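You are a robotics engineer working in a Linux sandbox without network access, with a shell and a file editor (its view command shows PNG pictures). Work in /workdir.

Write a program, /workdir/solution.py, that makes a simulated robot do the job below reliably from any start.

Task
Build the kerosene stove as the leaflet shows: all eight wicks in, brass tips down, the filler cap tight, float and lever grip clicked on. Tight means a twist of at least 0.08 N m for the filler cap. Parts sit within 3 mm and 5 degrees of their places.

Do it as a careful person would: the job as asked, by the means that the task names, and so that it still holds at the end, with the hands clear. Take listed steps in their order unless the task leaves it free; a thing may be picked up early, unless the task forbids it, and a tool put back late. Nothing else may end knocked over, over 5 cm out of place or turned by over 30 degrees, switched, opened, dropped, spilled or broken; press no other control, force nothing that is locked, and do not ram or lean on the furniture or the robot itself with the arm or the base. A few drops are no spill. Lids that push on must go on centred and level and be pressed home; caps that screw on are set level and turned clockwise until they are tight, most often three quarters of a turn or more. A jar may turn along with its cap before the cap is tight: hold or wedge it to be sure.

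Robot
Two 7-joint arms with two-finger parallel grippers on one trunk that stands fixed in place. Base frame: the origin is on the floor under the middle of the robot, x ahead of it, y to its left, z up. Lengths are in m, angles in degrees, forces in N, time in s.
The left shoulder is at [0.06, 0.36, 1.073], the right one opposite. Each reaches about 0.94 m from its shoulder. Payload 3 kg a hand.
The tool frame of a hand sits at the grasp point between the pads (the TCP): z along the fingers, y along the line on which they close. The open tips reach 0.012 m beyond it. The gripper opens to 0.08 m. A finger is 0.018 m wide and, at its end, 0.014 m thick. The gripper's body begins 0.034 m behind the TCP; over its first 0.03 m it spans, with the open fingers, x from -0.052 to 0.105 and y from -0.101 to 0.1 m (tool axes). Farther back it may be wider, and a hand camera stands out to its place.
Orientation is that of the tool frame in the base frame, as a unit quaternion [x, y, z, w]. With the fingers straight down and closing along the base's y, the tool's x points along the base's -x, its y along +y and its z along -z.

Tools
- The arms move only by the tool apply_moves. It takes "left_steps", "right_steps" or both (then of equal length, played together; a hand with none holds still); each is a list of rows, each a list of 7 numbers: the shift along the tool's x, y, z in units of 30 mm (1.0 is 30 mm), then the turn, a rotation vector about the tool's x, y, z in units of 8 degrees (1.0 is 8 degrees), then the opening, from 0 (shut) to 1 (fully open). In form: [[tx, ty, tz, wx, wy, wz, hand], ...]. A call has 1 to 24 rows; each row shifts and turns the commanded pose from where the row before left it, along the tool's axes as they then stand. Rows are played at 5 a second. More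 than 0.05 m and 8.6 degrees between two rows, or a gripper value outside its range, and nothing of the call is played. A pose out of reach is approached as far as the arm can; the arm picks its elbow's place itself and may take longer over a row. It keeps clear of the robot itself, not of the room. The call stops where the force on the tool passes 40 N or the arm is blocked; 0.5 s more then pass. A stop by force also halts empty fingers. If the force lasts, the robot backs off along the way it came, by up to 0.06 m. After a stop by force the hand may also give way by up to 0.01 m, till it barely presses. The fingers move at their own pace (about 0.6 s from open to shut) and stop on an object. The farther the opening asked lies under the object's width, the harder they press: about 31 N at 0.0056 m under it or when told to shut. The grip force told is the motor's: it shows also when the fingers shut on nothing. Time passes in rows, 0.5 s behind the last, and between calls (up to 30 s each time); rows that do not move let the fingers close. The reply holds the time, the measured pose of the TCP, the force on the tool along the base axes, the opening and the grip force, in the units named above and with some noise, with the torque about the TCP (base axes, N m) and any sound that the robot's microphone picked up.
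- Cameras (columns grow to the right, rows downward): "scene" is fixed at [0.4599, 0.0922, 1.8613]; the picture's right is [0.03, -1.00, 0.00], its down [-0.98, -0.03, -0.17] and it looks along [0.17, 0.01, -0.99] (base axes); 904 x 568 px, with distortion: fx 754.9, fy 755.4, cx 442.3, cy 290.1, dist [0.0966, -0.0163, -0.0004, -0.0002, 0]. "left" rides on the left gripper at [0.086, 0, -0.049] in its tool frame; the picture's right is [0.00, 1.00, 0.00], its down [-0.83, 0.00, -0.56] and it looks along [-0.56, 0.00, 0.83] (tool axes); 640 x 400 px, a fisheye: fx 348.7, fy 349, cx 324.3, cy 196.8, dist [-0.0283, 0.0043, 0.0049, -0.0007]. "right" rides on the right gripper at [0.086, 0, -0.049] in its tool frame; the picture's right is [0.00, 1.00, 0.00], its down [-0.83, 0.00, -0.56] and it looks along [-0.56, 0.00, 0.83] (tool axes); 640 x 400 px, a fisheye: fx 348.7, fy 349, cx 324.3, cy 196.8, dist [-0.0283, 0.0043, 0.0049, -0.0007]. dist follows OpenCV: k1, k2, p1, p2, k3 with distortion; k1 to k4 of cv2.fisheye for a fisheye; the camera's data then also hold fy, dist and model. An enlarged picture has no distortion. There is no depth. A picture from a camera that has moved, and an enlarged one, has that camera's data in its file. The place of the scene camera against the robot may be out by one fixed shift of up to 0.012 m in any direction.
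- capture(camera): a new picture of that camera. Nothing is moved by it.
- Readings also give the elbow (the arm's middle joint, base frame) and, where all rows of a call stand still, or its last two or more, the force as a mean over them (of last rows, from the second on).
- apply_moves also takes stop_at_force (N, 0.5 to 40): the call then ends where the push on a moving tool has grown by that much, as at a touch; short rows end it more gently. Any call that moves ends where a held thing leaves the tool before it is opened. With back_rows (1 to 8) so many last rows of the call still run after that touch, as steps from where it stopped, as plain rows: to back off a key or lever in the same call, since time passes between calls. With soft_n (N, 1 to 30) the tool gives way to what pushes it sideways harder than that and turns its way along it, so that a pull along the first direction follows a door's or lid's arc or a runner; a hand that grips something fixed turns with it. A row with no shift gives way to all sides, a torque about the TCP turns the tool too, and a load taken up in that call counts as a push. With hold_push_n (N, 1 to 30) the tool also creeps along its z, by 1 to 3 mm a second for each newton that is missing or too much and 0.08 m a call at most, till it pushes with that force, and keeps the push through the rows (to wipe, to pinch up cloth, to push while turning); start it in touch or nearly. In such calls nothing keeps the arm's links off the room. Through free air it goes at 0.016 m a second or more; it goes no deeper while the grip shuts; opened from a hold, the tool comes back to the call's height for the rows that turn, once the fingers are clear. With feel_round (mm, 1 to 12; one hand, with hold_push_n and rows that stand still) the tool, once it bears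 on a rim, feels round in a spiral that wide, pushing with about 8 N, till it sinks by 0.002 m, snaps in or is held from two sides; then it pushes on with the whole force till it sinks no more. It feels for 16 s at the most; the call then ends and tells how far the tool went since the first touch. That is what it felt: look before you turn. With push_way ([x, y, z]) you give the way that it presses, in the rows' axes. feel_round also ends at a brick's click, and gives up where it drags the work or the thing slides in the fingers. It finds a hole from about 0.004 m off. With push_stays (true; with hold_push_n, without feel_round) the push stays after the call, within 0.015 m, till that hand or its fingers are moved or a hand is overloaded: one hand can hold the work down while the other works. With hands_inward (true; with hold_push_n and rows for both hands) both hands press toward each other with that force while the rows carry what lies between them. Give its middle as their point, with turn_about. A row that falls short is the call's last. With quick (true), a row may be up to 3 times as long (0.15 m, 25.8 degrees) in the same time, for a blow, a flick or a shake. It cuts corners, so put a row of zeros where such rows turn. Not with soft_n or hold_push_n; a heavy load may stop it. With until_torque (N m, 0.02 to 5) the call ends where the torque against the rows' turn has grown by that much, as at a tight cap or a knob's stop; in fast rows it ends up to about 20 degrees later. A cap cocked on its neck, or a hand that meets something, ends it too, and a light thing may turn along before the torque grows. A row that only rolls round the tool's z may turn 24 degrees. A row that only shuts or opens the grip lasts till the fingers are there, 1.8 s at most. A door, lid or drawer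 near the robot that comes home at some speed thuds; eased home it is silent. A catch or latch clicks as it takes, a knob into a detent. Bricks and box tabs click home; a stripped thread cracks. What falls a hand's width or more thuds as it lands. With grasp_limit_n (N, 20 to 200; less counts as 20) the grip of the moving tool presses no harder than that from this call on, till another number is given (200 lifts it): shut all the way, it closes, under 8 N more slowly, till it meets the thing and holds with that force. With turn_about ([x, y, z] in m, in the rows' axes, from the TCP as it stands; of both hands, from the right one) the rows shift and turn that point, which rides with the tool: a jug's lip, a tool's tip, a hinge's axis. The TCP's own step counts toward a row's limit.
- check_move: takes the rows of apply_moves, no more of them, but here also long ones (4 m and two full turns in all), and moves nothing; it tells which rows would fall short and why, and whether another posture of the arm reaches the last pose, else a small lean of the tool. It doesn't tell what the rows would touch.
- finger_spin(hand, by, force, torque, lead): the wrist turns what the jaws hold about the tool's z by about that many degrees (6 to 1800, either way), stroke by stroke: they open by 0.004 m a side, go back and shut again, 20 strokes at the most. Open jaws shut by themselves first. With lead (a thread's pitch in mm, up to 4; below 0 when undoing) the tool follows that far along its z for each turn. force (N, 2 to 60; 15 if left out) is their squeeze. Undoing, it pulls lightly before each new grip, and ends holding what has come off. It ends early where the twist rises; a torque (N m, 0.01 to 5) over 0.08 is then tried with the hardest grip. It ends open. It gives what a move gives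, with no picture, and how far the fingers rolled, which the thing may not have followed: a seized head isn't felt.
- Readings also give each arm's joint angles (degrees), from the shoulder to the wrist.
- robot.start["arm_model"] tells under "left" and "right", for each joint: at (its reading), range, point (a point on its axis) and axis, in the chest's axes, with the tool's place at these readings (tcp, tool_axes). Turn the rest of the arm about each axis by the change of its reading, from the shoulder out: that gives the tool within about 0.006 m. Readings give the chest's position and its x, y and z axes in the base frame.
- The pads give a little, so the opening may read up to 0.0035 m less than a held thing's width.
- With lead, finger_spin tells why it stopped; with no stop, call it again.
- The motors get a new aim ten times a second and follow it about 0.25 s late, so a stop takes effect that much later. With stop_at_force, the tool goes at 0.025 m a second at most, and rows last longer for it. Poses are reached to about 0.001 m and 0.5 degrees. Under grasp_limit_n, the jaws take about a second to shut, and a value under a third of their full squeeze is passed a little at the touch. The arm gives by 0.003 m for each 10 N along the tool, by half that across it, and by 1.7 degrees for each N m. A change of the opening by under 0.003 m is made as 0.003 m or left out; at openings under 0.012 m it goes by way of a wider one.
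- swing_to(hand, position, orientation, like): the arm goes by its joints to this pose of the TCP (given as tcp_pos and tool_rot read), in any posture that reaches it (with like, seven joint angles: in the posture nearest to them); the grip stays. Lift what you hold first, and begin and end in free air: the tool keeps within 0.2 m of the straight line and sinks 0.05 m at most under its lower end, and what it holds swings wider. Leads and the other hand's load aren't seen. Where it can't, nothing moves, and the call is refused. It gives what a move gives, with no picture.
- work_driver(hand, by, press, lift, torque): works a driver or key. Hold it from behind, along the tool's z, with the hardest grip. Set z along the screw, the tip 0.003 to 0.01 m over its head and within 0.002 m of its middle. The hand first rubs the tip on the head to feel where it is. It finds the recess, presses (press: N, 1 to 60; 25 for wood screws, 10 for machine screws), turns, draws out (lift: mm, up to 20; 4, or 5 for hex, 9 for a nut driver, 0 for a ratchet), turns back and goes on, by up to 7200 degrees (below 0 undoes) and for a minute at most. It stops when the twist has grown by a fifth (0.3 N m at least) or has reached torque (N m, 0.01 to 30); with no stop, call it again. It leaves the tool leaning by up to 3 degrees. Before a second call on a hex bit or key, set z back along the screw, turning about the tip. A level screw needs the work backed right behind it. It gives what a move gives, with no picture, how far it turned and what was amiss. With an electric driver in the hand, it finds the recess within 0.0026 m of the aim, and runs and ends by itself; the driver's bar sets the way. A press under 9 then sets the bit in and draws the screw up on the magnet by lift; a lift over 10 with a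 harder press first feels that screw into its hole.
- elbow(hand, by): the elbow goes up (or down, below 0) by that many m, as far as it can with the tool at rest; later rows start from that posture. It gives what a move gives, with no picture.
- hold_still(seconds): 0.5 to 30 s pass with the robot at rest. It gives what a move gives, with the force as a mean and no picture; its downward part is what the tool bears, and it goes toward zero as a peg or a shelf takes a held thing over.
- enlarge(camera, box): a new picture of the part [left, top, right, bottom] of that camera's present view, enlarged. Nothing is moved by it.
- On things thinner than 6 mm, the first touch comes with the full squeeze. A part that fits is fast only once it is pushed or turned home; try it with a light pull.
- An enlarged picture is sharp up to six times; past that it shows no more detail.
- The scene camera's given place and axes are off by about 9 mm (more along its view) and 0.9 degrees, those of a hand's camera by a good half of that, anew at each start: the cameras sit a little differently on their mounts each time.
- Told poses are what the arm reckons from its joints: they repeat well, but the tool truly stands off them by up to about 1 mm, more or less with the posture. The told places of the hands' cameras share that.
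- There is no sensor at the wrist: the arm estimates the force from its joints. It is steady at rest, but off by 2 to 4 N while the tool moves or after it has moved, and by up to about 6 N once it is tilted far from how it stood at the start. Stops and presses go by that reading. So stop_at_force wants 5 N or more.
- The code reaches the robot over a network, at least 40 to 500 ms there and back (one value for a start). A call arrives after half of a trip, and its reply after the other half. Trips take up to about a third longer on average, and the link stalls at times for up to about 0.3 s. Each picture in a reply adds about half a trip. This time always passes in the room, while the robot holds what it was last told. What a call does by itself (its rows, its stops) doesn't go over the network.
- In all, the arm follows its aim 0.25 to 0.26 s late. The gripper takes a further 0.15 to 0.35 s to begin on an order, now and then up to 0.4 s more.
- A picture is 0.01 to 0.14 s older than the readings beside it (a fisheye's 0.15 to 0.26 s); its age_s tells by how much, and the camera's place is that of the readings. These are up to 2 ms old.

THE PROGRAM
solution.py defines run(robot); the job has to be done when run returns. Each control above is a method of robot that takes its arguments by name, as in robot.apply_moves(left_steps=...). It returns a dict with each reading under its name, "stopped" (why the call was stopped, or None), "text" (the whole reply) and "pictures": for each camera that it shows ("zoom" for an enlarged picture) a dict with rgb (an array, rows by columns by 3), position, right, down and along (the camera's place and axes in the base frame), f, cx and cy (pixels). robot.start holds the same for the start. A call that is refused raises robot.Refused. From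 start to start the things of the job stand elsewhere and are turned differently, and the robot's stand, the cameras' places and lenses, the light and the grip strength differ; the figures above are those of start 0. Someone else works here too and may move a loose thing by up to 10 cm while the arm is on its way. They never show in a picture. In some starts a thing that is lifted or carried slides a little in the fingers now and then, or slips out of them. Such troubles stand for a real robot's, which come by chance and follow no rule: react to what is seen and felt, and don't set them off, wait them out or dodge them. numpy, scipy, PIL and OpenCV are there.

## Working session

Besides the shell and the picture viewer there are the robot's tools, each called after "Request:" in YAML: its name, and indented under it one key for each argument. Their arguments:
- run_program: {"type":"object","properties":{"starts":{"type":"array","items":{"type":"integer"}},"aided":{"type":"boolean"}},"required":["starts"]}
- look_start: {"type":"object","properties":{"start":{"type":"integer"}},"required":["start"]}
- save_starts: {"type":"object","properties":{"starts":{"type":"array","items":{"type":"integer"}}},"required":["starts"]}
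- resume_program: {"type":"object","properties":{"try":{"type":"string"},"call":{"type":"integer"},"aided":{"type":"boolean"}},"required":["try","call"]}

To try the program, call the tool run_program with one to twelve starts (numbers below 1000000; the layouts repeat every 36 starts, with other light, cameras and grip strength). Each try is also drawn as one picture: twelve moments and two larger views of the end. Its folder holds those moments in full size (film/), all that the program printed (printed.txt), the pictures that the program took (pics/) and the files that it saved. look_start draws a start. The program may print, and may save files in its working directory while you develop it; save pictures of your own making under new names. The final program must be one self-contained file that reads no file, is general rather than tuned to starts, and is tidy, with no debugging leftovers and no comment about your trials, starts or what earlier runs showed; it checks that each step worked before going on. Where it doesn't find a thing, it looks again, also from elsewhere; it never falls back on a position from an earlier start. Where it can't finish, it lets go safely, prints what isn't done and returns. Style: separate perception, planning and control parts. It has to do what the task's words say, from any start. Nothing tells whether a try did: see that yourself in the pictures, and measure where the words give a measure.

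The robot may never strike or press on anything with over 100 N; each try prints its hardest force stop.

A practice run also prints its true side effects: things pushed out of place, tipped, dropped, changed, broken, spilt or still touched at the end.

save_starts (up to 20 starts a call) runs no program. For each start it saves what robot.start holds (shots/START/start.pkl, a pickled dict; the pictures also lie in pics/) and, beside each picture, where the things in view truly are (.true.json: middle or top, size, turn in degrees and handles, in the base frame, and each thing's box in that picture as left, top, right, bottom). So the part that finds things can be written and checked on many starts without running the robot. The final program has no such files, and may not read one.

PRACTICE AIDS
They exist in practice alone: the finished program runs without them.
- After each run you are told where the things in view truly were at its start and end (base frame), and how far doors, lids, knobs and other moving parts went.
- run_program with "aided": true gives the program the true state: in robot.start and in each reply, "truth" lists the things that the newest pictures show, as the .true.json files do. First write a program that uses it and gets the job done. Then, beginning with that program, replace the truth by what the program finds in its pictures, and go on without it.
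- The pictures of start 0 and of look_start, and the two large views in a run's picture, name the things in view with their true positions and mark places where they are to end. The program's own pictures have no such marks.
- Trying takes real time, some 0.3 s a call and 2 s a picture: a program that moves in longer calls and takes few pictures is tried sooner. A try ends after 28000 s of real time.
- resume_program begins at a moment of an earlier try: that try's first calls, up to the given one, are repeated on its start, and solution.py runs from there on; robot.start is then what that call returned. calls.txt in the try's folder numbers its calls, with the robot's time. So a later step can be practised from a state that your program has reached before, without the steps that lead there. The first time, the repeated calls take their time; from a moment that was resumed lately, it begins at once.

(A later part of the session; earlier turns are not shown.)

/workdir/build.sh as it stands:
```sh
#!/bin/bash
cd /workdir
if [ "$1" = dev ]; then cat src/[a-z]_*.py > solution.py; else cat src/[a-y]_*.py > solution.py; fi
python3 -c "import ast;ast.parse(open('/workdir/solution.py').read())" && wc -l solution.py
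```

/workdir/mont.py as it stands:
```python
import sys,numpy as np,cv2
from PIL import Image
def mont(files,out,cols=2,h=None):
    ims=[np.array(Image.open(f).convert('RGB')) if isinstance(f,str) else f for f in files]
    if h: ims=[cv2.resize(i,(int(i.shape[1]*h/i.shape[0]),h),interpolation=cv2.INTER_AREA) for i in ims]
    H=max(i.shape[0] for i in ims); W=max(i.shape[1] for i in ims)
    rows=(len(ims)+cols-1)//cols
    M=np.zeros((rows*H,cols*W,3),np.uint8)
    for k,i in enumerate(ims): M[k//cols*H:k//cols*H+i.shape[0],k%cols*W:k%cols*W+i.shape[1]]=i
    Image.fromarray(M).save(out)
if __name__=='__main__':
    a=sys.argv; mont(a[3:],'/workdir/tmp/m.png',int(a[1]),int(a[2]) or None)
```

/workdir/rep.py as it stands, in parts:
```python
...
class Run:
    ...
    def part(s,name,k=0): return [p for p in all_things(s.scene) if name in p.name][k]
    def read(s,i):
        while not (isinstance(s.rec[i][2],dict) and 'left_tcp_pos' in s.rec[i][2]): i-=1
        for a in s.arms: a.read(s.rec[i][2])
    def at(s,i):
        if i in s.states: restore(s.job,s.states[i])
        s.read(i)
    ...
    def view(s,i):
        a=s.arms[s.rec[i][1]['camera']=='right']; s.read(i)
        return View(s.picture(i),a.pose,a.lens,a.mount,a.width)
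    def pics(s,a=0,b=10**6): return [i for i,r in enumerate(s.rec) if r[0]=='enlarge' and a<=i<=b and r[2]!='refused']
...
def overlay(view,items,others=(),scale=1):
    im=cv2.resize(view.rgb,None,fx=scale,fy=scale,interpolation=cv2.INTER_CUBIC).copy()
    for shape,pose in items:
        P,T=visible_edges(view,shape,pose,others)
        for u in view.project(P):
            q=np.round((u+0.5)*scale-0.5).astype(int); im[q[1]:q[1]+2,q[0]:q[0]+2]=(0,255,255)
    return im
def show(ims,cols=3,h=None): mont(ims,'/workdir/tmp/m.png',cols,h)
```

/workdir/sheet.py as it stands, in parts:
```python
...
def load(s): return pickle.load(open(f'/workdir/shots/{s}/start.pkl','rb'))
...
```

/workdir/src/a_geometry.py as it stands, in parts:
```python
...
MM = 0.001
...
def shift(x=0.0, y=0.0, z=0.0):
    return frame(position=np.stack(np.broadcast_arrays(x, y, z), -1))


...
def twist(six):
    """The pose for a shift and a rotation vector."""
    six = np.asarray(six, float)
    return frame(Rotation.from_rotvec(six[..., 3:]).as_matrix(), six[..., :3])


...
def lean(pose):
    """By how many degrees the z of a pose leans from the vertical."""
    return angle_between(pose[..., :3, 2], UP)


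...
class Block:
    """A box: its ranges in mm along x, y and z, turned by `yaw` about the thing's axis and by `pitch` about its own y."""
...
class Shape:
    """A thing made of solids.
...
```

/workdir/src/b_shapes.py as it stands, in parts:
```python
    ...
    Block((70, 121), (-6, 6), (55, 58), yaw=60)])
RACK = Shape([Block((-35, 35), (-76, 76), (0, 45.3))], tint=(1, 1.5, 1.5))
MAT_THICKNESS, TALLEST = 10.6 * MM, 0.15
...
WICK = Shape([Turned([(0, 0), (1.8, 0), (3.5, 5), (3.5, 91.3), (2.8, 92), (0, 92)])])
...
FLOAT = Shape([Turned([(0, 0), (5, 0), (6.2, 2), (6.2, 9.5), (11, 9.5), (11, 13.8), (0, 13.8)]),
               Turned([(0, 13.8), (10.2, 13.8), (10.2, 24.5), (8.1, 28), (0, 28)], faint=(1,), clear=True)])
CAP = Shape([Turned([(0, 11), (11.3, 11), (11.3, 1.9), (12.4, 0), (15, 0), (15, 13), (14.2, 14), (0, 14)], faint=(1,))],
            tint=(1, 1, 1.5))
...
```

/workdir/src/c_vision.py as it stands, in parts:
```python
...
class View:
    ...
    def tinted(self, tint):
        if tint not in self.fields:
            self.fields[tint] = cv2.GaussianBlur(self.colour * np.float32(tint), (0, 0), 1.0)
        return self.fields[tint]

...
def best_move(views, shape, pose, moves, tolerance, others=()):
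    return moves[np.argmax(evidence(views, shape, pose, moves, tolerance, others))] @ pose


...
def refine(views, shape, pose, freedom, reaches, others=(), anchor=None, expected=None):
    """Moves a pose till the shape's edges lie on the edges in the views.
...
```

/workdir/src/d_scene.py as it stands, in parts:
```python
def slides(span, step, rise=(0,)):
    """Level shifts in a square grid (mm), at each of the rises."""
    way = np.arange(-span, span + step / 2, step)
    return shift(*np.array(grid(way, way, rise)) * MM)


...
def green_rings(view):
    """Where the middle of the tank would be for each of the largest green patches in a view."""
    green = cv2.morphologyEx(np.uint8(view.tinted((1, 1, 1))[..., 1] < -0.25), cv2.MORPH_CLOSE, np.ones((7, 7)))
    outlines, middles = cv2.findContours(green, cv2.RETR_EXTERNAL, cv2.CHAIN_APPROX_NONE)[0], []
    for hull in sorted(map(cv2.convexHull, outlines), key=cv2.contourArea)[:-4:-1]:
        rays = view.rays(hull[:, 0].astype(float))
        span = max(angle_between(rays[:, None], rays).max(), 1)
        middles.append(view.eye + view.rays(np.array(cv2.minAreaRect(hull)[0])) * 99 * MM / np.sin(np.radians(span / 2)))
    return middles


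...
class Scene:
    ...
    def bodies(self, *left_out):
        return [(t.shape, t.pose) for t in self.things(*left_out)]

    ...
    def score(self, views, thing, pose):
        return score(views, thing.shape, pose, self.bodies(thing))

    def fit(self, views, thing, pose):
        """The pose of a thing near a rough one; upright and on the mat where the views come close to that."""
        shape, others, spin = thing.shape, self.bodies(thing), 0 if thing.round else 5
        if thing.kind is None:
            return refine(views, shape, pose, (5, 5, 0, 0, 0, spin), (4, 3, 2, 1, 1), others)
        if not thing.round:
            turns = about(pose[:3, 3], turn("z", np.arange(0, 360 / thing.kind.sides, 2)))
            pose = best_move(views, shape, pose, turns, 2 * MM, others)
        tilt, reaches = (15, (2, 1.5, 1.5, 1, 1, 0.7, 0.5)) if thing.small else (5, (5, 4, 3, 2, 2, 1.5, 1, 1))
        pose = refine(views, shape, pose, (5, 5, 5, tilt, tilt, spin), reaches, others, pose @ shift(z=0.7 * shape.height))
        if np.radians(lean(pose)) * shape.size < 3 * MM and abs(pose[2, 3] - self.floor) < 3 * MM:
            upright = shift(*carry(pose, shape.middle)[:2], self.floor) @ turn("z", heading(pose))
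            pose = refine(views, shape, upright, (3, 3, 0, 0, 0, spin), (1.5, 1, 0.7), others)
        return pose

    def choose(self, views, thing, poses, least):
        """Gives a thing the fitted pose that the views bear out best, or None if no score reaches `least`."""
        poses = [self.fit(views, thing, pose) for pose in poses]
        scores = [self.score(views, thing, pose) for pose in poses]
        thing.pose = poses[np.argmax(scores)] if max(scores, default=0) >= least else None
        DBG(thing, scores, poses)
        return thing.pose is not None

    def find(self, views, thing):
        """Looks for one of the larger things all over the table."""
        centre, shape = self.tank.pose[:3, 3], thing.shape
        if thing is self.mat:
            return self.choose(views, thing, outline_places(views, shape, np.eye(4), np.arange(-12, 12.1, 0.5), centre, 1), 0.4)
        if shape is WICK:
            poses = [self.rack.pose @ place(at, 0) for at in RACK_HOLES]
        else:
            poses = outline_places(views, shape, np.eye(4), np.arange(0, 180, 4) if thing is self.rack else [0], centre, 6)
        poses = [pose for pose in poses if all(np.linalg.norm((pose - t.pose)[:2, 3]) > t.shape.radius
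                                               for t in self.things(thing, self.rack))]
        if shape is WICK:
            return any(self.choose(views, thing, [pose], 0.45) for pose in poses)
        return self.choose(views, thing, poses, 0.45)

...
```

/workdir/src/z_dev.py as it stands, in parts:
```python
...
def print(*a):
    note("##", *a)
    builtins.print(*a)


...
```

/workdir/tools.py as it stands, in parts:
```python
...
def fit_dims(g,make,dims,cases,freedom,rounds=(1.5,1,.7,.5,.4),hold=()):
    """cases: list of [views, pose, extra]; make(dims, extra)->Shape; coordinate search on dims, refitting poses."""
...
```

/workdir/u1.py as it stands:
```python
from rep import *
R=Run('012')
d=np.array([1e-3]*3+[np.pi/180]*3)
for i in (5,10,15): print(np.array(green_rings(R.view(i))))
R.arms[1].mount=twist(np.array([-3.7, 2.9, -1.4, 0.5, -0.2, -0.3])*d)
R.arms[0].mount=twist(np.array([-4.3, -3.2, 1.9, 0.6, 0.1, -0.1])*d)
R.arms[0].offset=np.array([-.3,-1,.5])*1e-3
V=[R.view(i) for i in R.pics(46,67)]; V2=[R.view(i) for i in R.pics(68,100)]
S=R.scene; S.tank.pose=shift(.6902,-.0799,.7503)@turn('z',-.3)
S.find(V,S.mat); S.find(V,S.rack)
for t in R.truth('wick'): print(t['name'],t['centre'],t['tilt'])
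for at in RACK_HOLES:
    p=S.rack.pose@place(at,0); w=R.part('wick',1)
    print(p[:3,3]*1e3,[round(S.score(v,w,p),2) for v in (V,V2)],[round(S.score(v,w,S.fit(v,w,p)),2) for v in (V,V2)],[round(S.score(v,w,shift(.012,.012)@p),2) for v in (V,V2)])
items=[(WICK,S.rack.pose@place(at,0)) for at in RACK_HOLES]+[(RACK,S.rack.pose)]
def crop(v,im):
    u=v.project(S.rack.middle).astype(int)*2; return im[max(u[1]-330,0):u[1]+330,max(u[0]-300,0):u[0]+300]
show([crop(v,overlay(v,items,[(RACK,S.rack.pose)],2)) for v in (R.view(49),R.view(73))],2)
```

View /workdir/tmp/m.png

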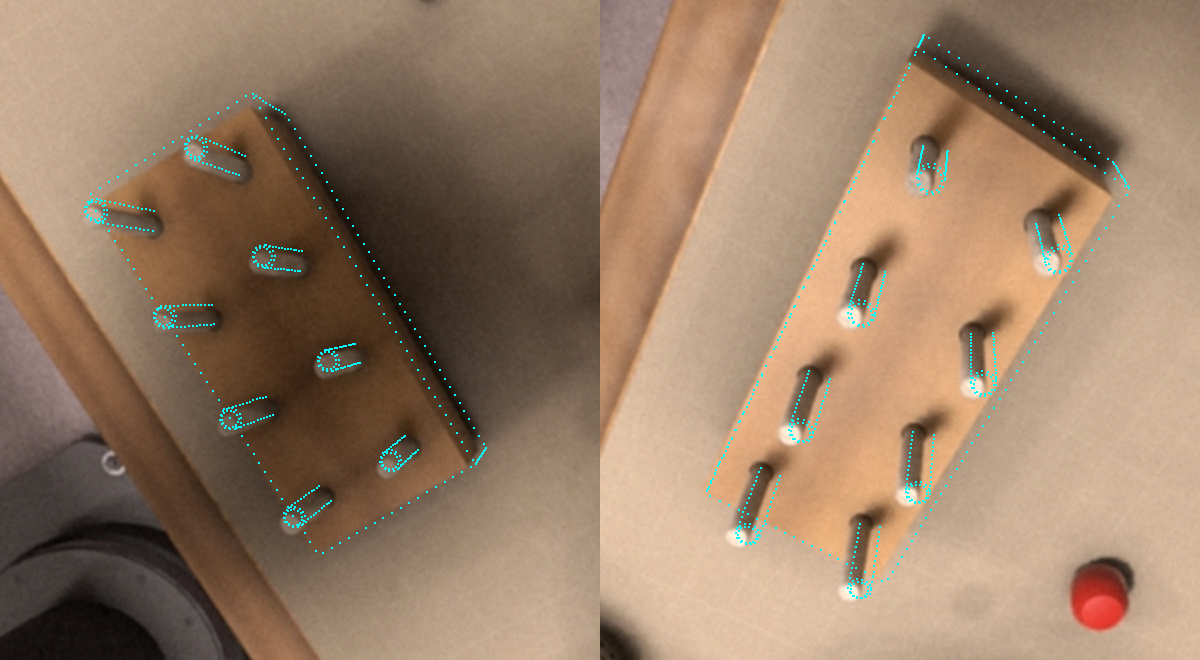

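```bash
cd /workdir && cat > u2.py <<'EOF'
from rep import *
import tools
R=Run('012')
d=np.array([1e-3]*3+[np.pi/180]*3)
ims=[]
for i in (5,10,15):
    v=R.view(i); c=v.tinted((1,1,1))[...,1]
    ims.append(cv2.cvtColor(np.uint8(np.clip(-c*400+60,0,255)),cv2.COLOR_GRAY2RGB)); ims[-1][c<-.25]=(0,255,0)
for s in range(0,36,4):
    p=pickle.load(open(f'shots/{s}/start.pkl','rb'))['pictures']['right']['rgb']
    r,gr,b=np.moveaxis(np.log(p.astype(np.float32)+14),2,0); c=cv2.GaussianBlur(r-gr,(0,0),1)
    im=p.copy(); im[c<-.1]=(0,0,255); im[c<-.25]=(0,255,0); ims.append(im)
show(ims,4,260)
R.arms[1].mount=twist(np.array([-3.7, 2.9, -1.4, 0.5, -0.2, -0.3])*d)
R.arms[0].mount=twist(np.array([-4.3, -3.2, 1.9, 0.6, 0.1, -0.1])*d)
R.arms[0].offset=np.array([-.3,-1,.5])*1e-3
V=[R.view(i) for i in R.pics(46,100)]
mk=lambda q,e: Shape([Block((-q['a'],q['a']),(-q['b'],q['b']),(0,q['h']))],tint=(1,1.5,1.5))
c=[[V,shift(.540,.125,.7503),None]]
print(tools.fit_dims(g,mk,dict(a=34,b=74,h=45),c,(2,2,0,0,0,1),rounds=(3,2,1.5,1,.7)),c[0][1][:3,3]*1e3)
EOF
python u2.py
```

```text
{'a': 34.0, 'b': 74.0, 'h': 45.38} [539.66 124.92 750.3 ]
```

View /workdir/tmp/m.png

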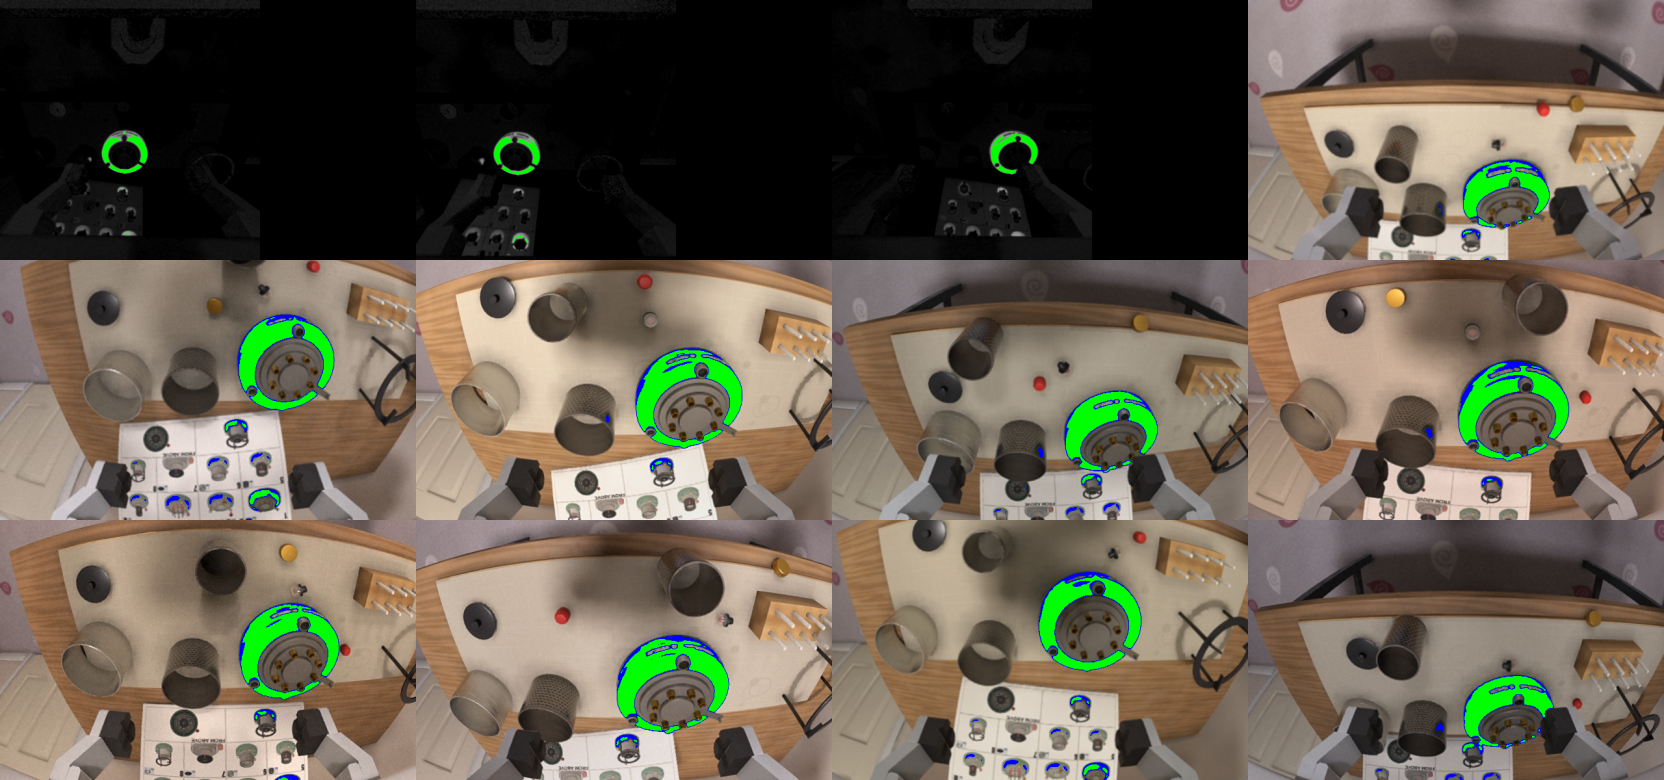

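```bash
cd /workdir && python - <<'EOF'
import re
def sub(f,a,b,n=1):
    s=open(f).read(); assert a in s,(f,a); open(f,'w').write(s.replace(a,b) if n==0 else s.replace(a,b,n))
sub('src/d_scene.py','< -0.25)','< -0.12)')
sub('src/b_shapes.py','Block((-35, 35), (-76, 76), (0, 45.3))','Block((-34, 34), (-74, 74), (0, 45.3))')
sub('src/d_scene.py','''        if thing.kind is None:
            return refine(views, shape, pose, (5, 5, 0, 0, 0, spin), (4, 3, 2, 1, 1), others)
''','''        if thing.kind is None or shape is WICK and lean(pose) < 1:
            pose = best_move(views, shape, pose, slides(3, 1), 0.8 * MM, others)
            return refine(views, shape, pose, (3, 3, 0, 0, 0, spin), (2, 1.5, 1, 1), others)
''')
sub('src/d_scene.py','self.choose(views, thing, [pose], 0.45)','self.choose(views, thing, [pose], 0.35)')
EOF
cat > ed.py <<'EOF'
def sub(f,a,b):
    import glob
    f=glob.glob(f'/workdir/src/{f}*.py')[0]
    s=open(f).read(); assert s.count(a)==1,(f,s.count(a),a); open(f,'w').write(s.replace(a,b))
def between(f,a,b,new):
    import glob
    f=glob.glob(f'/workdir/src/{f}*.py')[0]
    s=open(f).read(); assert s.count(a)==1,(f,s.count(a),a); i=s.index(a); j=s.index(b,i+1) if b else len(s); open(f,'w').write(s[:i]+new+s[j:])
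EOF
python u1.py; ./build.sh dev
```

```text
[[ 0.69 -0.08  0.79]
 [ 2.84 -0.09 -0.06]
 [ 2.47 -0.21 -0.64]]
[[ 0.69 -0.08  0.8 ]
 [ 2.19 -0.25  0.35]
 [ 3.36 -0.82 -1.43]]
[[ 0.68 -0.08  0.78]
 [ 3.1   0.75 -0.2 ]
 [ 3.5   0.88 -1.59]]
FOUND mat [0.71] [0] [634.25, -80.47, 750.3] 
FOUND wick block [0.72, 0.2, 0.3, 0.15, 0.19, 0.2] [0, 0, 0, 0, 0, 0] [539.81, 125.1, 772.95] 
stove wick [0.521, 0.182, 0.797] 0
stove wick [0.559, 0.182, 0.797] 0
stove wick [0.521, 0.144, 0.797] 0
stove wick [0.559, 0.144, 0.797] 0
stove wick [0.521, 0.106, 0.797] 0
stove wick [0.559, 0.106, 0.797] 0
stove wick [0.521, 0.068, 0.797] 0
stove wick [0.559, 0.068, 0.797] 0
[520.73  68.12 750.3 ] [np.float64(0.62), np.float64(0.57)] [np.float64(0.6), np.float64(0.62)] [np.float64(0.1), np.float64(0.15)]
[520.78 106.12 750.3 ] [np.float64(0.58), np.float64(0.57)] [np.float64(0.55), np.float64(0.61)] [np.float64(0.1), np.float64(0.13)]
[520.84 144.12 750.3 ] [np.float64(0.52), np.float64(0.48)] [np.float64(0.5), np.float64(0.62)] [np.float64(0.07), np.float64(0.08)]
[520.89 182.12 750.3 ] [np.float64(0.5), np.float64(0.47)] [np.float64(0.5), np.float64(0.63)] [np.float64(-0.04), np.float64(-0.01)]
[558.73  68.07 750.3 ] [np.float64(0.67), np.float64(0.54)] [np.float64(0.65), np.float64(0.6)] [np.float64(0.15), np.float64(0.15)]
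[558.78 106.07 750.3 ] [np.float64(0.68), np.float64(0.54)] [np.float64(0.69), np.float64(0.58)] [np.float64(0.23), np.float64(0.15)]
[558.84 144.07 750.3 ] [np.float64(0.63), np.float64(0.37)] [np.float64(0.59), np.float64(0.43)] [np.float64(0.22), np.float64(0.07)]
[558.89 182.07 750.3 ] [np.float64(0.67), np.float64(0.36)] [np.float64(0.65), np.float64(0.44)] [np.float64(0.23), np.float64(0.03)]
1961 solution.py
```

Request:
run_program:
  starts: [16]
  aided: true

```text
start 16: the program ran to its end; ended at 323 s after 171 calls; force stops 0; side effects: none; picture: runs/013_start16/film.png
truly, at the start (base frame, m): stove wick middle [0.521, 0.182, 0.797], turned -90.0 degrees; stove wick middle [0.559, 0.182, 0.797], turned -90.0 degrees; stove wick middle [0.521, 0.144, 0.797], turned -90.0 degrees; stove wick middle [0.559, 0.144, 0.797], turned -90.0 degrees; stove wick middle [0.521, 0.106, 0.797], turned -90.0 degrees; stove wick middle [0.559, 0.106, 0.797], turned -90.0 degrees; stove wick middle [0.521, 0.068, 0.797], turned -90.0 degrees; stove wick middle [0.559, 0.068, 0.797], turned -90.0 degrees; inner sleeve middle [0.483, -0.085, 0.796], turned 36.0 degrees; outer sleeve middle [0.72, -0.27, 0.794], turned -90.0 degrees; heat jacket middle [0.694, -0.478, 0.792], turned -82.0 degrees; flame plate middle [0.503, -0.363, 0.761], turned 57.0 degrees; pot stand middle [0.723, 0.256, 0.821], turned -120.0 degrees; filler cap middle [0.487, -0.272, 0.758], turned -69.0 degrees; oil float middle [0.54, -0.16, 0.765], turned -90.0 degrees; lever grip middle [0.662, 0.07, 0.762], turned 98.0 degrees
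truly, at the end (base frame, m): stove wick middle [0.521, 0.182, 0.797], turned -90.0 degrees; stove wick middle [0.559, 0.182, 0.797], turned -90.0 degrees; stove wick middle [0.521, 0.144, 0.797], turned -90.0 degrees; stove wick middle [0.559, 0.144, 0.797], turned -90.0 degrees; stove wick middle [0.521, 0.106, 0.797], turned -90.0 degrees; stove wick middle [0.559, 0.106, 0.797], turned -90.0 degrees; stove wick middle [0.521, 0.068, 0.797], turned -90.0 degrees; stove wick middle [0.559, 0.068, 0.797], turned -90.0 degrees; inner sleeve middle [0.483, -0.085, 0.796], turned 36.0 degrees; outer sleeve middle [0.72, -0.27, 0.794], turned -90.0 degrees; heat jacket middle [0.694, -0.478, 0.792], turned -82.0 degrees; flame plate middle [0.503, -0.363, 0.761], turned 57.0 degrees; pot stand middle [0.723, 0.256, 0.821], turned -120.0 degrees; filler cap middle [0.487, -0.272, 0.758], turned -69.0 degrees; oil float middle [0.54, -0.16, 0.765], turned -90.0 degrees; lever grip middle [0.747, 0.019, 0.82], turned 114.0 degrees
l last):
  File "solution.py", line 1954, in run
    _run(Tap(robot))
    ~~~~^^^^^^^^^^^^
  File "solution.py", line 1820, in run
    Job(robot).build()
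    ~~~~~~~~~~~~~~~~^^
  File "solution.py", line 1812, in build
    self.advance(part)
    ~~~~~~~~~~~~^^^^^^
  File "solution.py", line 1772, in advance
    self.fitter.take(move)
    ~~~~~~~~~~~~~~~~^^^^^^
  File "solution.py", line 1647, in take
    if not self.lower(arm, self.lookout.confirm(arm, part) @ move.pick):
                           ~~~~~~~~~~~~~~~~~~~~^^^^^^^^^^^
  File "solution.py", line 1558, in confirm
    raise Setback(f"the {part.name} is no longer where it was")
<run_path>.Setback: the float is no longer where it was

cpu 101
```

```bash
cd /workdir && grep -v '^ ' runs/013_start16/log.txt | cut -c1-220; sed -n '/^MOVE lever/,$p' runs/013_start16/log.txt | cut -c1-230 | head -70
```

```text
CAL right [-3.7, 3.0, -1.4, 0.5, -0.2, -0.2] [690.1, -80.0, 750.4, 0.0, 0.0, -0.3] 0.28 True
CAL left [-4.5, -3.2, 1.9, 0.6, 0.2, -0.3] [690.4, -78.9, 749.9, 0.0, 0.0, -0.1] 0.29 True
FOUND mat [0.71] [0] [635.39, -80.62, 750.38] 
FOUND wick block [0.71, 0.2, 0.3, 0.18, 0.2, 0.2] [0, 0, 0, 0, 0, 0] [539.49, 124.61, 773.03] 
FOUND pot stand [0.8, 0.15] [0, 3] [722.7, 255.43, 820.28] [true1: err [-0.3, -0.6, -0.7] tilt 0 vs 0.0]
FOUND heat jacket [0.8, 0.28] [0, 0] [694.2, -478.62, 791.38] [true1: err [0.2, -0.6, -0.6] tilt 0 vs 0.0]
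FOUND outer sleeve [0.83] [0] [720.33, -271.2, 793.88] [true1: err [0.3, -1.2, -0.1] tilt 0 vs 0.0]
FOUND flame plate [0.84, 0.37, 0.57] [0, 8, 0] [503.85, -362.47, 760.38] [true1: err [0.8, 0.5, -0.6] tilt 0 vs 0.0]
FOUND inner sleeve [0.81, 0.29, 0.24] [0, 0, 4] [483.34, -84.82, 795.38] [true1: err [0.3, 0.2, -0.6] tilt 0 vs 0.0]
FOUND lever grip [0.8, 0.51, 0.5, 0.41, 0.45, 0.8] [0, 87, 86, 89, 90, 0] [662.0, 70.33, 761.88] [true1: err [-0.0, 0.3, -0.1] tilt 0 vs 0.0]
FOUND filler cap [0.57, 0.36, 0.57, 0.57, 0.57, 0.57] [0, 179, 0, 0, 0, 0] [486.9, -272.11, 757.38] [true1: err [-0.1, -0.1, -0.6] tilt 0 vs 0.0]
FOUND float [0.44, 0.28, 0.3, 0.29, 0.34, 0.3] [0, 22, 17, 177, 10, 16] None 
FOUND float [0.19, 0.16, 0.15, 0.18, 0.14, 0.12] [13, 21, 66, 3, 122, 14] None 
FOUND float [0.54, 0.4, 0.33, 0.33, 0.34, 0.35] [1, 13, 14, 14, 17, 172] [661.98, 69.69, 759.95] [true1: err [122.0, 229.7, -5.0] tilt 0 vs 0.7]
MOVE lever grip lever grip left 2.9 120/-0>130/0 final=True
CONFIRM lever grip 0.82 () moved [0.6, -0.7, 0.0] by 0.0 yaw 0.0 [true1: err [0.6, -0.4, -0.1] tilt 0 vs 0.0]
TANK tank 0.71 () moved [-0.2, 0.1, 0.0] by 0.0 yaw 0.2 
HELD lever grip 0.72 (2,) moved [-1.0, 1.5, 0.6] by 1.7 yaw -0.0 [true1: err [0.6, 0.8, 0.2] tilt 0 vs 1.2]
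PRESSED [0.5, 0.2, -3.0] [-11.3, 6.3, 20.2] snap
TANK tank 0.72 () moved [-0.1, -0.0, 0.0] by 0.0 yaw -0.1 
SEAT lever grip 0.74 (2,) moved [-0.3, 0.1, -0.4] by 1.9 yaw -10.0 [true1: err [0.4, -0.0, -0.7] tilt 0 vs 1.5]
DONE lever grip [0.2, 0.3, -1.0] 1.5 True
MOVE float float right 2.2 120/-1>110/0 final=True
CONFIRM float 0.01 () moved [0.8, 1.0, -0.0] by 0.0 yaw 0.0 [true1: err [122.8, 230.6, -5.0] tilt 0 vs 0.7]
Traceback (most recent call last):
<run_path>.Setback: the float is no longer where it was

MOVE lever grip lever grip left 2.9 120/-0>130/0 final=True
  130 apply l  n1 t270.5 [0.672, 0.0634, 0.8749] yaw15 tilt-2 q[11, 38, 18, 94, -12, 51, -132] F[-1.4, 0.2, 1.0] Tz0.1 w0.037   cpu7.7
  132 apply l  n15 t274.5 [0.6622, 0.0717, 0.8507] yaw120 tilt-0 q[27, 36, -1, 100, 1, 43, -35] F[-0.5, -0.7, 1.6] Tz0.2 w0.037   
  133 apply l  n4 t275.9 [0.6624, 0.0715, 0.803] yaw120 tilt-0 q[26, 42, -1, 99, 1, 39, -35] F[-0.6, -1.2, 1.3] Tz0.34 w0.037   
  135 enlar l {'box': [261, 190, 408, 338]}    
CONFIRM lever grip 0.82 () moved [0.6, -0.7, 0.0] by 0.0 yaw 0.0 [true1: err [0.6, -0.4, -0.1] tilt 0 vs 0.0]
  136 apply l {'stop_at_force': 12} n1 t278.3 [0.6629, 0.0701, 0.7994] yaw120 tilt0 q[27, 42, -1, 98, 1, 40, -35] F[-0.7, 0.3, 0.6] Tz-0.03 w0.037   
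  137 apply l {'stop_at_force': 12} n3 t279.5 [0.6622, 0.0707, 0.7885] yaw120 tilt-0 q[26, 43, -1, 98, 1, 38, -35] F[-1.0, 0.1, 1.1] Tz0.11 w0.037   
  138 apply l {'stop_at_force': 12} n4 t281.0 [0.6634, 0.0714, 0.7724] yaw120 tilt0 q[26, 46, -1, 97, 1, 38, -35] F[-1.0, -0.5, 1.0] Tz0.27 w0.037   
  139 apply l {'stop_at_force': 12} n3 t282.2 [0.6634, 0.0702, 0.7672] yaw120 tilt-0 q[26, 46, -1, 97, 1, 37, -35] F[-0.7, 0.1, -0.3] Tz0.04 w0.037   
  140 apply l  n1 t283.5 [0.6634, 0.0702, 0.767] yaw120 tilt-0 q[26, 46, -1, 97, 1, 37, -35] F[-0.6, 0.1, -0.3] Tz0.05 w0.022   
  141 apply l  n5 t285.1 [0.6626, 0.0701, 0.8102] yaw120 tilt0 q[28, 41, -2, 99, 2, 40, -36] F[-1.4, 0.0, -0.5] Tz0.17 w0.0218   
  143 apply l  n4 t286.8 [0.6628, 0.0711, 0.8578] yaw120 tilt-0 q[27, 36, -2, 100, 2, 44, -35] F[-0.5, -0.4, -0.9] Tz0.1 w0.0218   
  144 apply l  n4 t288.2 [0.748, 0.0201, 0.8581] yaw129 tilt-0 q[28, 55, -3, 66, 3, 59, -26] F[-1.5, 0.5, 0.7] Tz0.2 w0.0218   
  145 apply l  n1 t289.8 [0.7478, 0.0203, 0.8516] yaw129 tilt-0 q[28, 55, -3, 66, 3, 58, -26] F[-1.0, -0.6, 0.9] Tz0.18 w0.0218   
  147 enlar l {'box': [0, 62, 424, 400]}    
TANK tank 0.71 () moved [-0.2, 0.1, 0.0] by 0.0 yaw 0.2 
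  148 enlar l {'box': [251, 265, 424, 400]}    
  150 enlar r {'box': [310, 208, 452, 349]}    
  151 enlar r {'box': [376, 307, 401, 332]}    
HELD lever grip 0.72 (2,) moved [-1.0, 1.5, 0.6] by 1.7 yaw -0.0 [true1: err [0.6, 0.8, 0.2] tilt 0 vs 1.2]
  152 apply l {'stop_at_force': 12} n1 t294.9 [0.7486, 0.0184, 0.8477] yaw130 tilt-1 q[28, 55, -3, 66, 3, 57, -25] F[-2.3, -0.1, 0.8] Tz-0.09 w0.0218   
  153 apply l {'stop_at_force': 12} n3 t296.9 [0.7484, 0.0189, 0.8388] yaw130 tilt-2 q[28, 56, -2, 68, 4, 55, -26] F[-1.0, 0.5, 0.3] Tz0.21 w0.0218   
  154 apply l {'stop_at_force': 12} n3 t298.2 [0.7484, 0.0184, 0.8301] yaw130 tilt-1 q[28, 57, -2, 66, 3, 56, -25] F[-0.9, 0.9, 0.1] Tz0.35 w0.0218   
  155 apply l {'stop_at_force': 12} n1 t299.0 [0.7484, 0.0183, 0.8272] yaw130 tilt-2 q[28, 57, -2, 67, 3, 54, -25] F[-1.3, -1.8, 0.9] Tz0.3 w0.022   
  156 apply l {'stop_at_force': 28} n14 t302.4 [0.7489, 0.0185, 0.8242] yaw130 tilt-2 q[28, 57, -2, 67, 3, 54, -25] F[-11.3, 6.3, 20.2] Tz0.25 w0.022  HEARD snap 
PRESSED [0.5, 0.2, -3.0] [-11.3, 6.3, 20.2] snap
  157 apply l  n1 t304.5 [0.7488, 0.0185, 0.8242] yaw130 tilt-2 q[28, 57, -2, 67, 3, 54, -26] F[-1.3, -0.9, 1.4] Tz0.29 w0.033   
  158 apply l  n5 t306.1 [0.7483, 0.018, 0.8497] yaw130 tilt-2 q[28, 55, -2, 68, 3, 56, -25] F[-0.8, 0.1, -0.2] Tz0.0 w0.033   
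  160 enlar l {'box': [0, 54, 427, 400]}    
TANK tank 0.72 () moved [-0.1, -0.0, 0.0] by 0.0 yaw -0.1 
  161 enlar l {'box': [260, 223, 416, 380]}    
  162 enlar r {'box': [310, 207, 452, 349]}    
  163 enlar r {'box': [376, 299, 400, 323]}    
SEAT lever grip 0.74 (2,) moved [-0.3, 0.1, -0.4] by 1.9 yaw -10.0 [true1: err [0.4, -0.0, -0.7] tilt 0 vs 1.5]
DONE lever grip [0.2, 0.3, -1.0] 1.5 True
MOVE float float right 2.2 120/-1>110/0 final=True
  164 apply r  n1 t310.9 [0.4431, -0.4611, 1.0981] yaw-135 tilt-12 q[-38, -32, 17, 146, 23, 63, -79] F[-1.1, -1.6, 0.6] Tz-0.17 w0.0348   cpu1.2
  165 apply l  n3 t312.2 [0.7481, 0.0179, 0.8616] yaw130 tilt-2 q[28, 54, -2, 68, 3, 57, -25] F[-0.9, -0.8, -0.2] Tz0.11 w0.033   
  166 apply l  n14 t315.8 [0.4404, 0.4609, 1.099] yaw135 tilt-12 q[4, -34, -20, 147, -1, 59, -59] F[-0.3, -0.2, -1.3] Tz0.24 w0.033   
  168 apply r  n15 t320.0 [0.6604, 0.0701, 0.8153] yaw120 tilt-1 q[-115, -63, 136, 74, 45, 60, 76] F[-1.6, 0.7, 1.0] Tz-0.08 w0.0348   
  169 apply r  n3 t321.2 [0.661, 0.0702, 0.8044] yaw120 tilt-1 q[-115, -64, 136, 74, 45, 60, 75] F[-1.9, -1.0, -0.4] Tz-0.09 w0.0348   
  171 enlar r {'box': [265, 164, 418, 317]}    
CONFIRM float 0.01 () moved [0.8, 1.0, -0.0] by 0.0 yaw 0.0 [true1: err [122.8, 230.6, -5.0] tilt 0 vs 0.7]
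Traceback (most recent call last):
  File "solution.py", line 1954, in run
    _run(Tap(robot))
    ~~~~^^^^^^^^^^^^
  File "solution.py", line 1820, in run
    Job(robot).build()
    ~~~~~~~~~~~~~~~~^^
  File "solution.py", line 1812, in build
    self.advance(part)
    ~~~~~~~~~~~~^^^^^^
  File "solution.py", line 1772, in advance
    self.fitter.take(move)
    ~~~~~~~~~~~~~~~~^^^^^^
  File "solution.py", line 1647, in take
    if not self.lower(arm, self.lookout.confirm(arm, part) @ move.pick):
                           ~~~~~~~~~~~~~~~~~~~~^^^^^^^^^^^
  File "solution.py", line 1558, in confirm
    raise Setback(f"the {part.name} is no longer where it was")
<run_path>.Setback: the float is no longer where it was
```

```bash
cd /workdir && sed -n '/^FOUND inner/,/^MOVE lever/p' runs/013_start16/log.txt | cut -c1-150 | grep -v "^ .*apply" ; cat > u1.py <<'EOF'
from rep import *
R=Run('013'); R.at(129); S=R.scene
P=R.pics(60,129); print(P)
f=R.part('float'); pose=shift(.540,-.160,.7504)
ims=[]
for i in P[-15:-6]:
    v=R.view(i); ims.append(v.rgb)
show(ims,5,330)
EOF
python u1.py
```

```text
FOUND inner sleeve [0.81, 0.29, 0.24] [0, 0, 4] [483.34, -84.82, 795.38] [true1: err [0.3, 0.2, -0.6] tilt 0 vs 0.0]
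  62 enlar r {'box': [271, 165, 395, 289]}    
  67 enlar l {'box': [265, 105, 393, 233]}    
  72 enlar r {'box': [272, 95, 396, 219]}    
FOUND lever grip [0.8, 0.51, 0.5, 0.41, 0.45, 0.8] [0, 87, 86, 89, 90, 0] [662.0, 70.33, 761.88] [true1: err [-0.0, 0.3, -0.1] tilt 0 vs 0.0]
  76 enlar r {'box': [270, 99, 396, 224]}    
  81 enlar l {'box': [270, 106, 397, 233]}    
  86 enlar r {'box': [269, 96, 395, 222]}    
FOUND filler cap [0.57, 0.36, 0.57, 0.57, 0.57, 0.57] [0, 179, 0, 0, 0, 0] [486.9, -272.11, 757.38] [true1: err [-0.1, -0.1, -0.6] tilt 0 vs 0.0]
  90 enlar r {'box': [268, 165, 397, 294]}    
  95 enlar l {'box': [266, 104, 398, 235]}    
  100 enlar r {'box': [268, 96, 397, 225]}    
FOUND float [0.44, 0.28, 0.3, 0.29, 0.34, 0.3] [0, 22, 17, 177, 10, 16] None 
  105 enlar l {'box': [263, 102, 395, 234]}    
  109 enlar l {'box': [265, 103, 397, 235]}    
  114 enlar r {'box': [267, 93, 395, 221]}    
FOUND float [0.19, 0.16, 0.15, 0.18, 0.14, 0.12] [13, 21, 66, 3, 122, 14] None 
  119 enlar l {'box': [269, 102, 403, 236]}    
  124 enlar r {'box': [269, 92, 398, 221]}    
  129 enlar l {'box': [267, 104, 400, 237]}    
FOUND float [0.54, 0.4, 0.33, 0.33, 0.34, 0.35] [1, 13, 14, 14, 17, 172] [661.98, 69.69, 759.95] [true1: err [122.0, 229.7, -5.0] tilt 0 vs 0.7]
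MOVE lever grip lever grip left 2.9 120/-0>130/0 final=True
[62, 67, 72, 76, 81, 86, 90, 95, 100, 105, 109, 114, 119, 124, 129]
```

View /workdir/tmp/m.png

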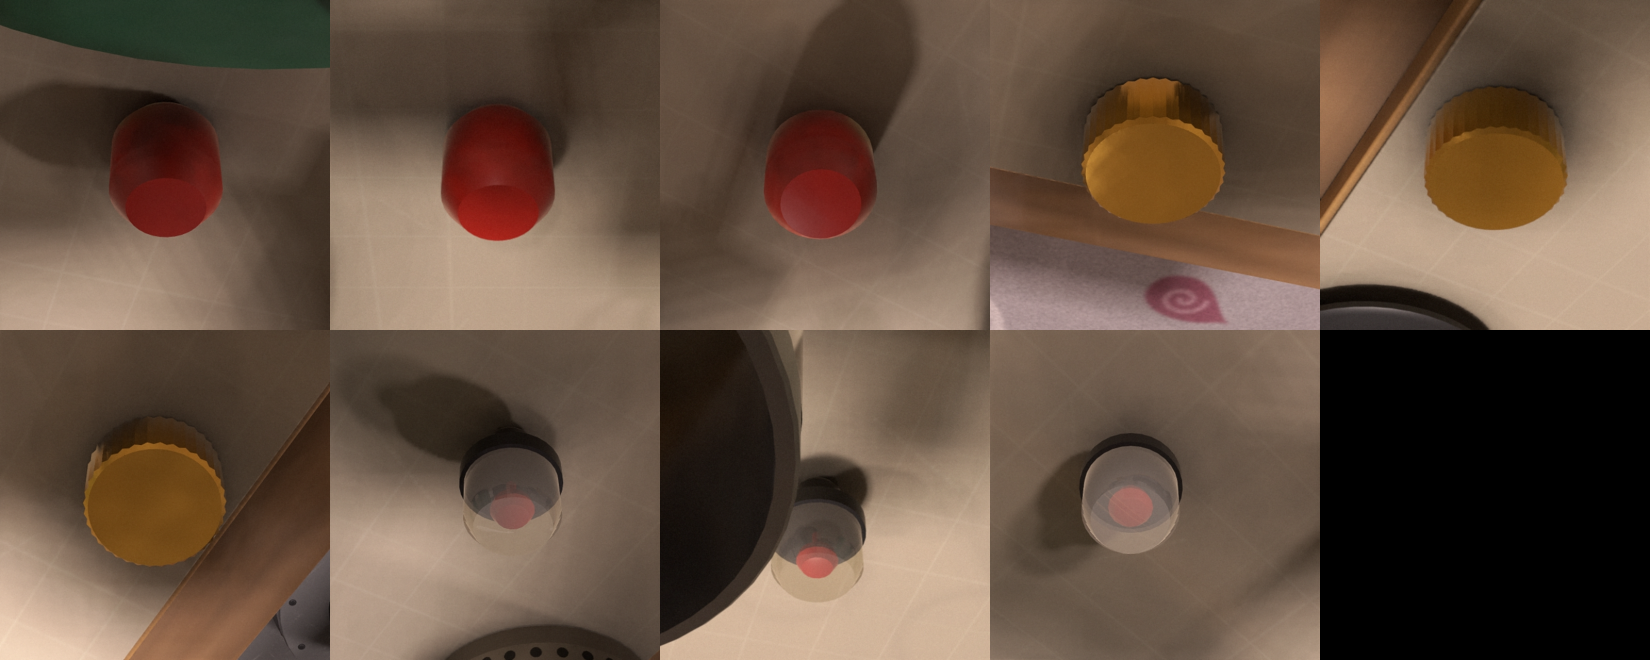

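```bash
cd /workdir && cat > u1.py <<'EOF'
from rep import *
R=Run('013'); R.at(100); S=R.scene
f=R.part('float'); V=[R.view(i) for i in (90,95,100)]
pose=S.fit(V,f,shift(.540,-.160,S.floor)); print(pose[:3,3]*1e3,[S.score([v],f,pose) for v in V])
cap=R.part('cap'); V2=[R.view(i) for i in (76,81,86)]
c=lambda im: im[130:510,130:510]
z=lambda im: cv2.resize(im[260:1020,260:1020],(560,560),interpolation=cv2.INTER_AREA)
show([z(overlay(v,[(FLOAT,pose)],S.bodies(f),2)) for v in V]+[z(overlay(v,[(CAP,cap.pose)],S.bodies(cap),2)) for v in V2],3)
EOF
python u1.py; ls runs/008_start7/pics | head -50; cat m7.py | head -30
```

```text
[ 539.94 -159.55  750.38] [np.float64(0.4158845344660184), np.float64(0.28236243468988387), np.float64(0.606796363239518)]
000_left.json
000_left.png
000_right.json
000_right.png
000_scene.json
000_scene.png
010_zoom.json
010_zoom.png
016_zoom.json
016_zoom.png
019_zoom.json
019_zoom.png
021_zoom.json
021_zoom.png
027_zoom.json
027_zoom.png
033_scene.json
033_scene.png
040_zoom.json
040_zoom.png
046_zoom.json
046_zoom.png
049_zoom.json
049_zoom.png
051_zoom.json
051_zoom.png
057_zoom.json
057_zoom.png
063_scene.json
063_scene.png
070_zoom.json
070_zoom.png
077_zoom.json
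077_zoom.png
079_zoom.json
079_zoom.png
081_zoom.json
081_zoom.png
088_zoom.json
088_zoom.png
090_scene.json
090_scene.png
094_scene.json
094_scene.png
102_zoom.json
102_zoom.png
108_zoom.json
108_zoom.png
110_zoom.json
110_zoom.png
from tools import *
import json
g=load_src('a','b','c','d'); globals().update(g)
TR={2:(.74,-.08),13:(.64,-.03),10:(.69,-.03),33:(.54,-.13)}
KS={s:keep(g,r) for s,r in RUNS.items()}
def truth(s,n): return [t for t in json.load(open(f'shots/{s}/pics/000_scene.true.json'))['things'] if t['name']==n]
def sv(s): return [v for k,v in KS[s].items() if k[1]=='survey']
def flat(views,z,x0,y0,cell=.001,n=(620,1200)):
    X,Y=np.meshgrid(x0+cell*np.arange(n[0]),y0+cell*np.arange(n[1]),indexing='ij'); P=np.stack([X,Y,0*X+z],-1)
    acc=np.zeros(n+(3,)); w=np.zeros(n)
    for v in views:
        px=v.project(P); ok=np.all((px>1)&(px<638),-1); d=unit(P-v.eye)[...,2]**40*ok
        acc+=sample(v.rgb,px)*d[...,None]; w+=d
    return (acc/np.maximum(w,1e-20)[...,None]).astype(np.uint8)
if __name__=='__main__':
  out=[]
  for s in RUNS:
    im=flat(sv(s),.7506,TR[s][0]-.32,TR[s][1]-.6)
    for k in range(0,600,100): im[k+20,::6]=(0,255,255)
    for k in range(0,1200,100): im[::6,k]=(0,255,255)
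    out.append(im)
  mont(out,'tmp/m.png',2,500)
```

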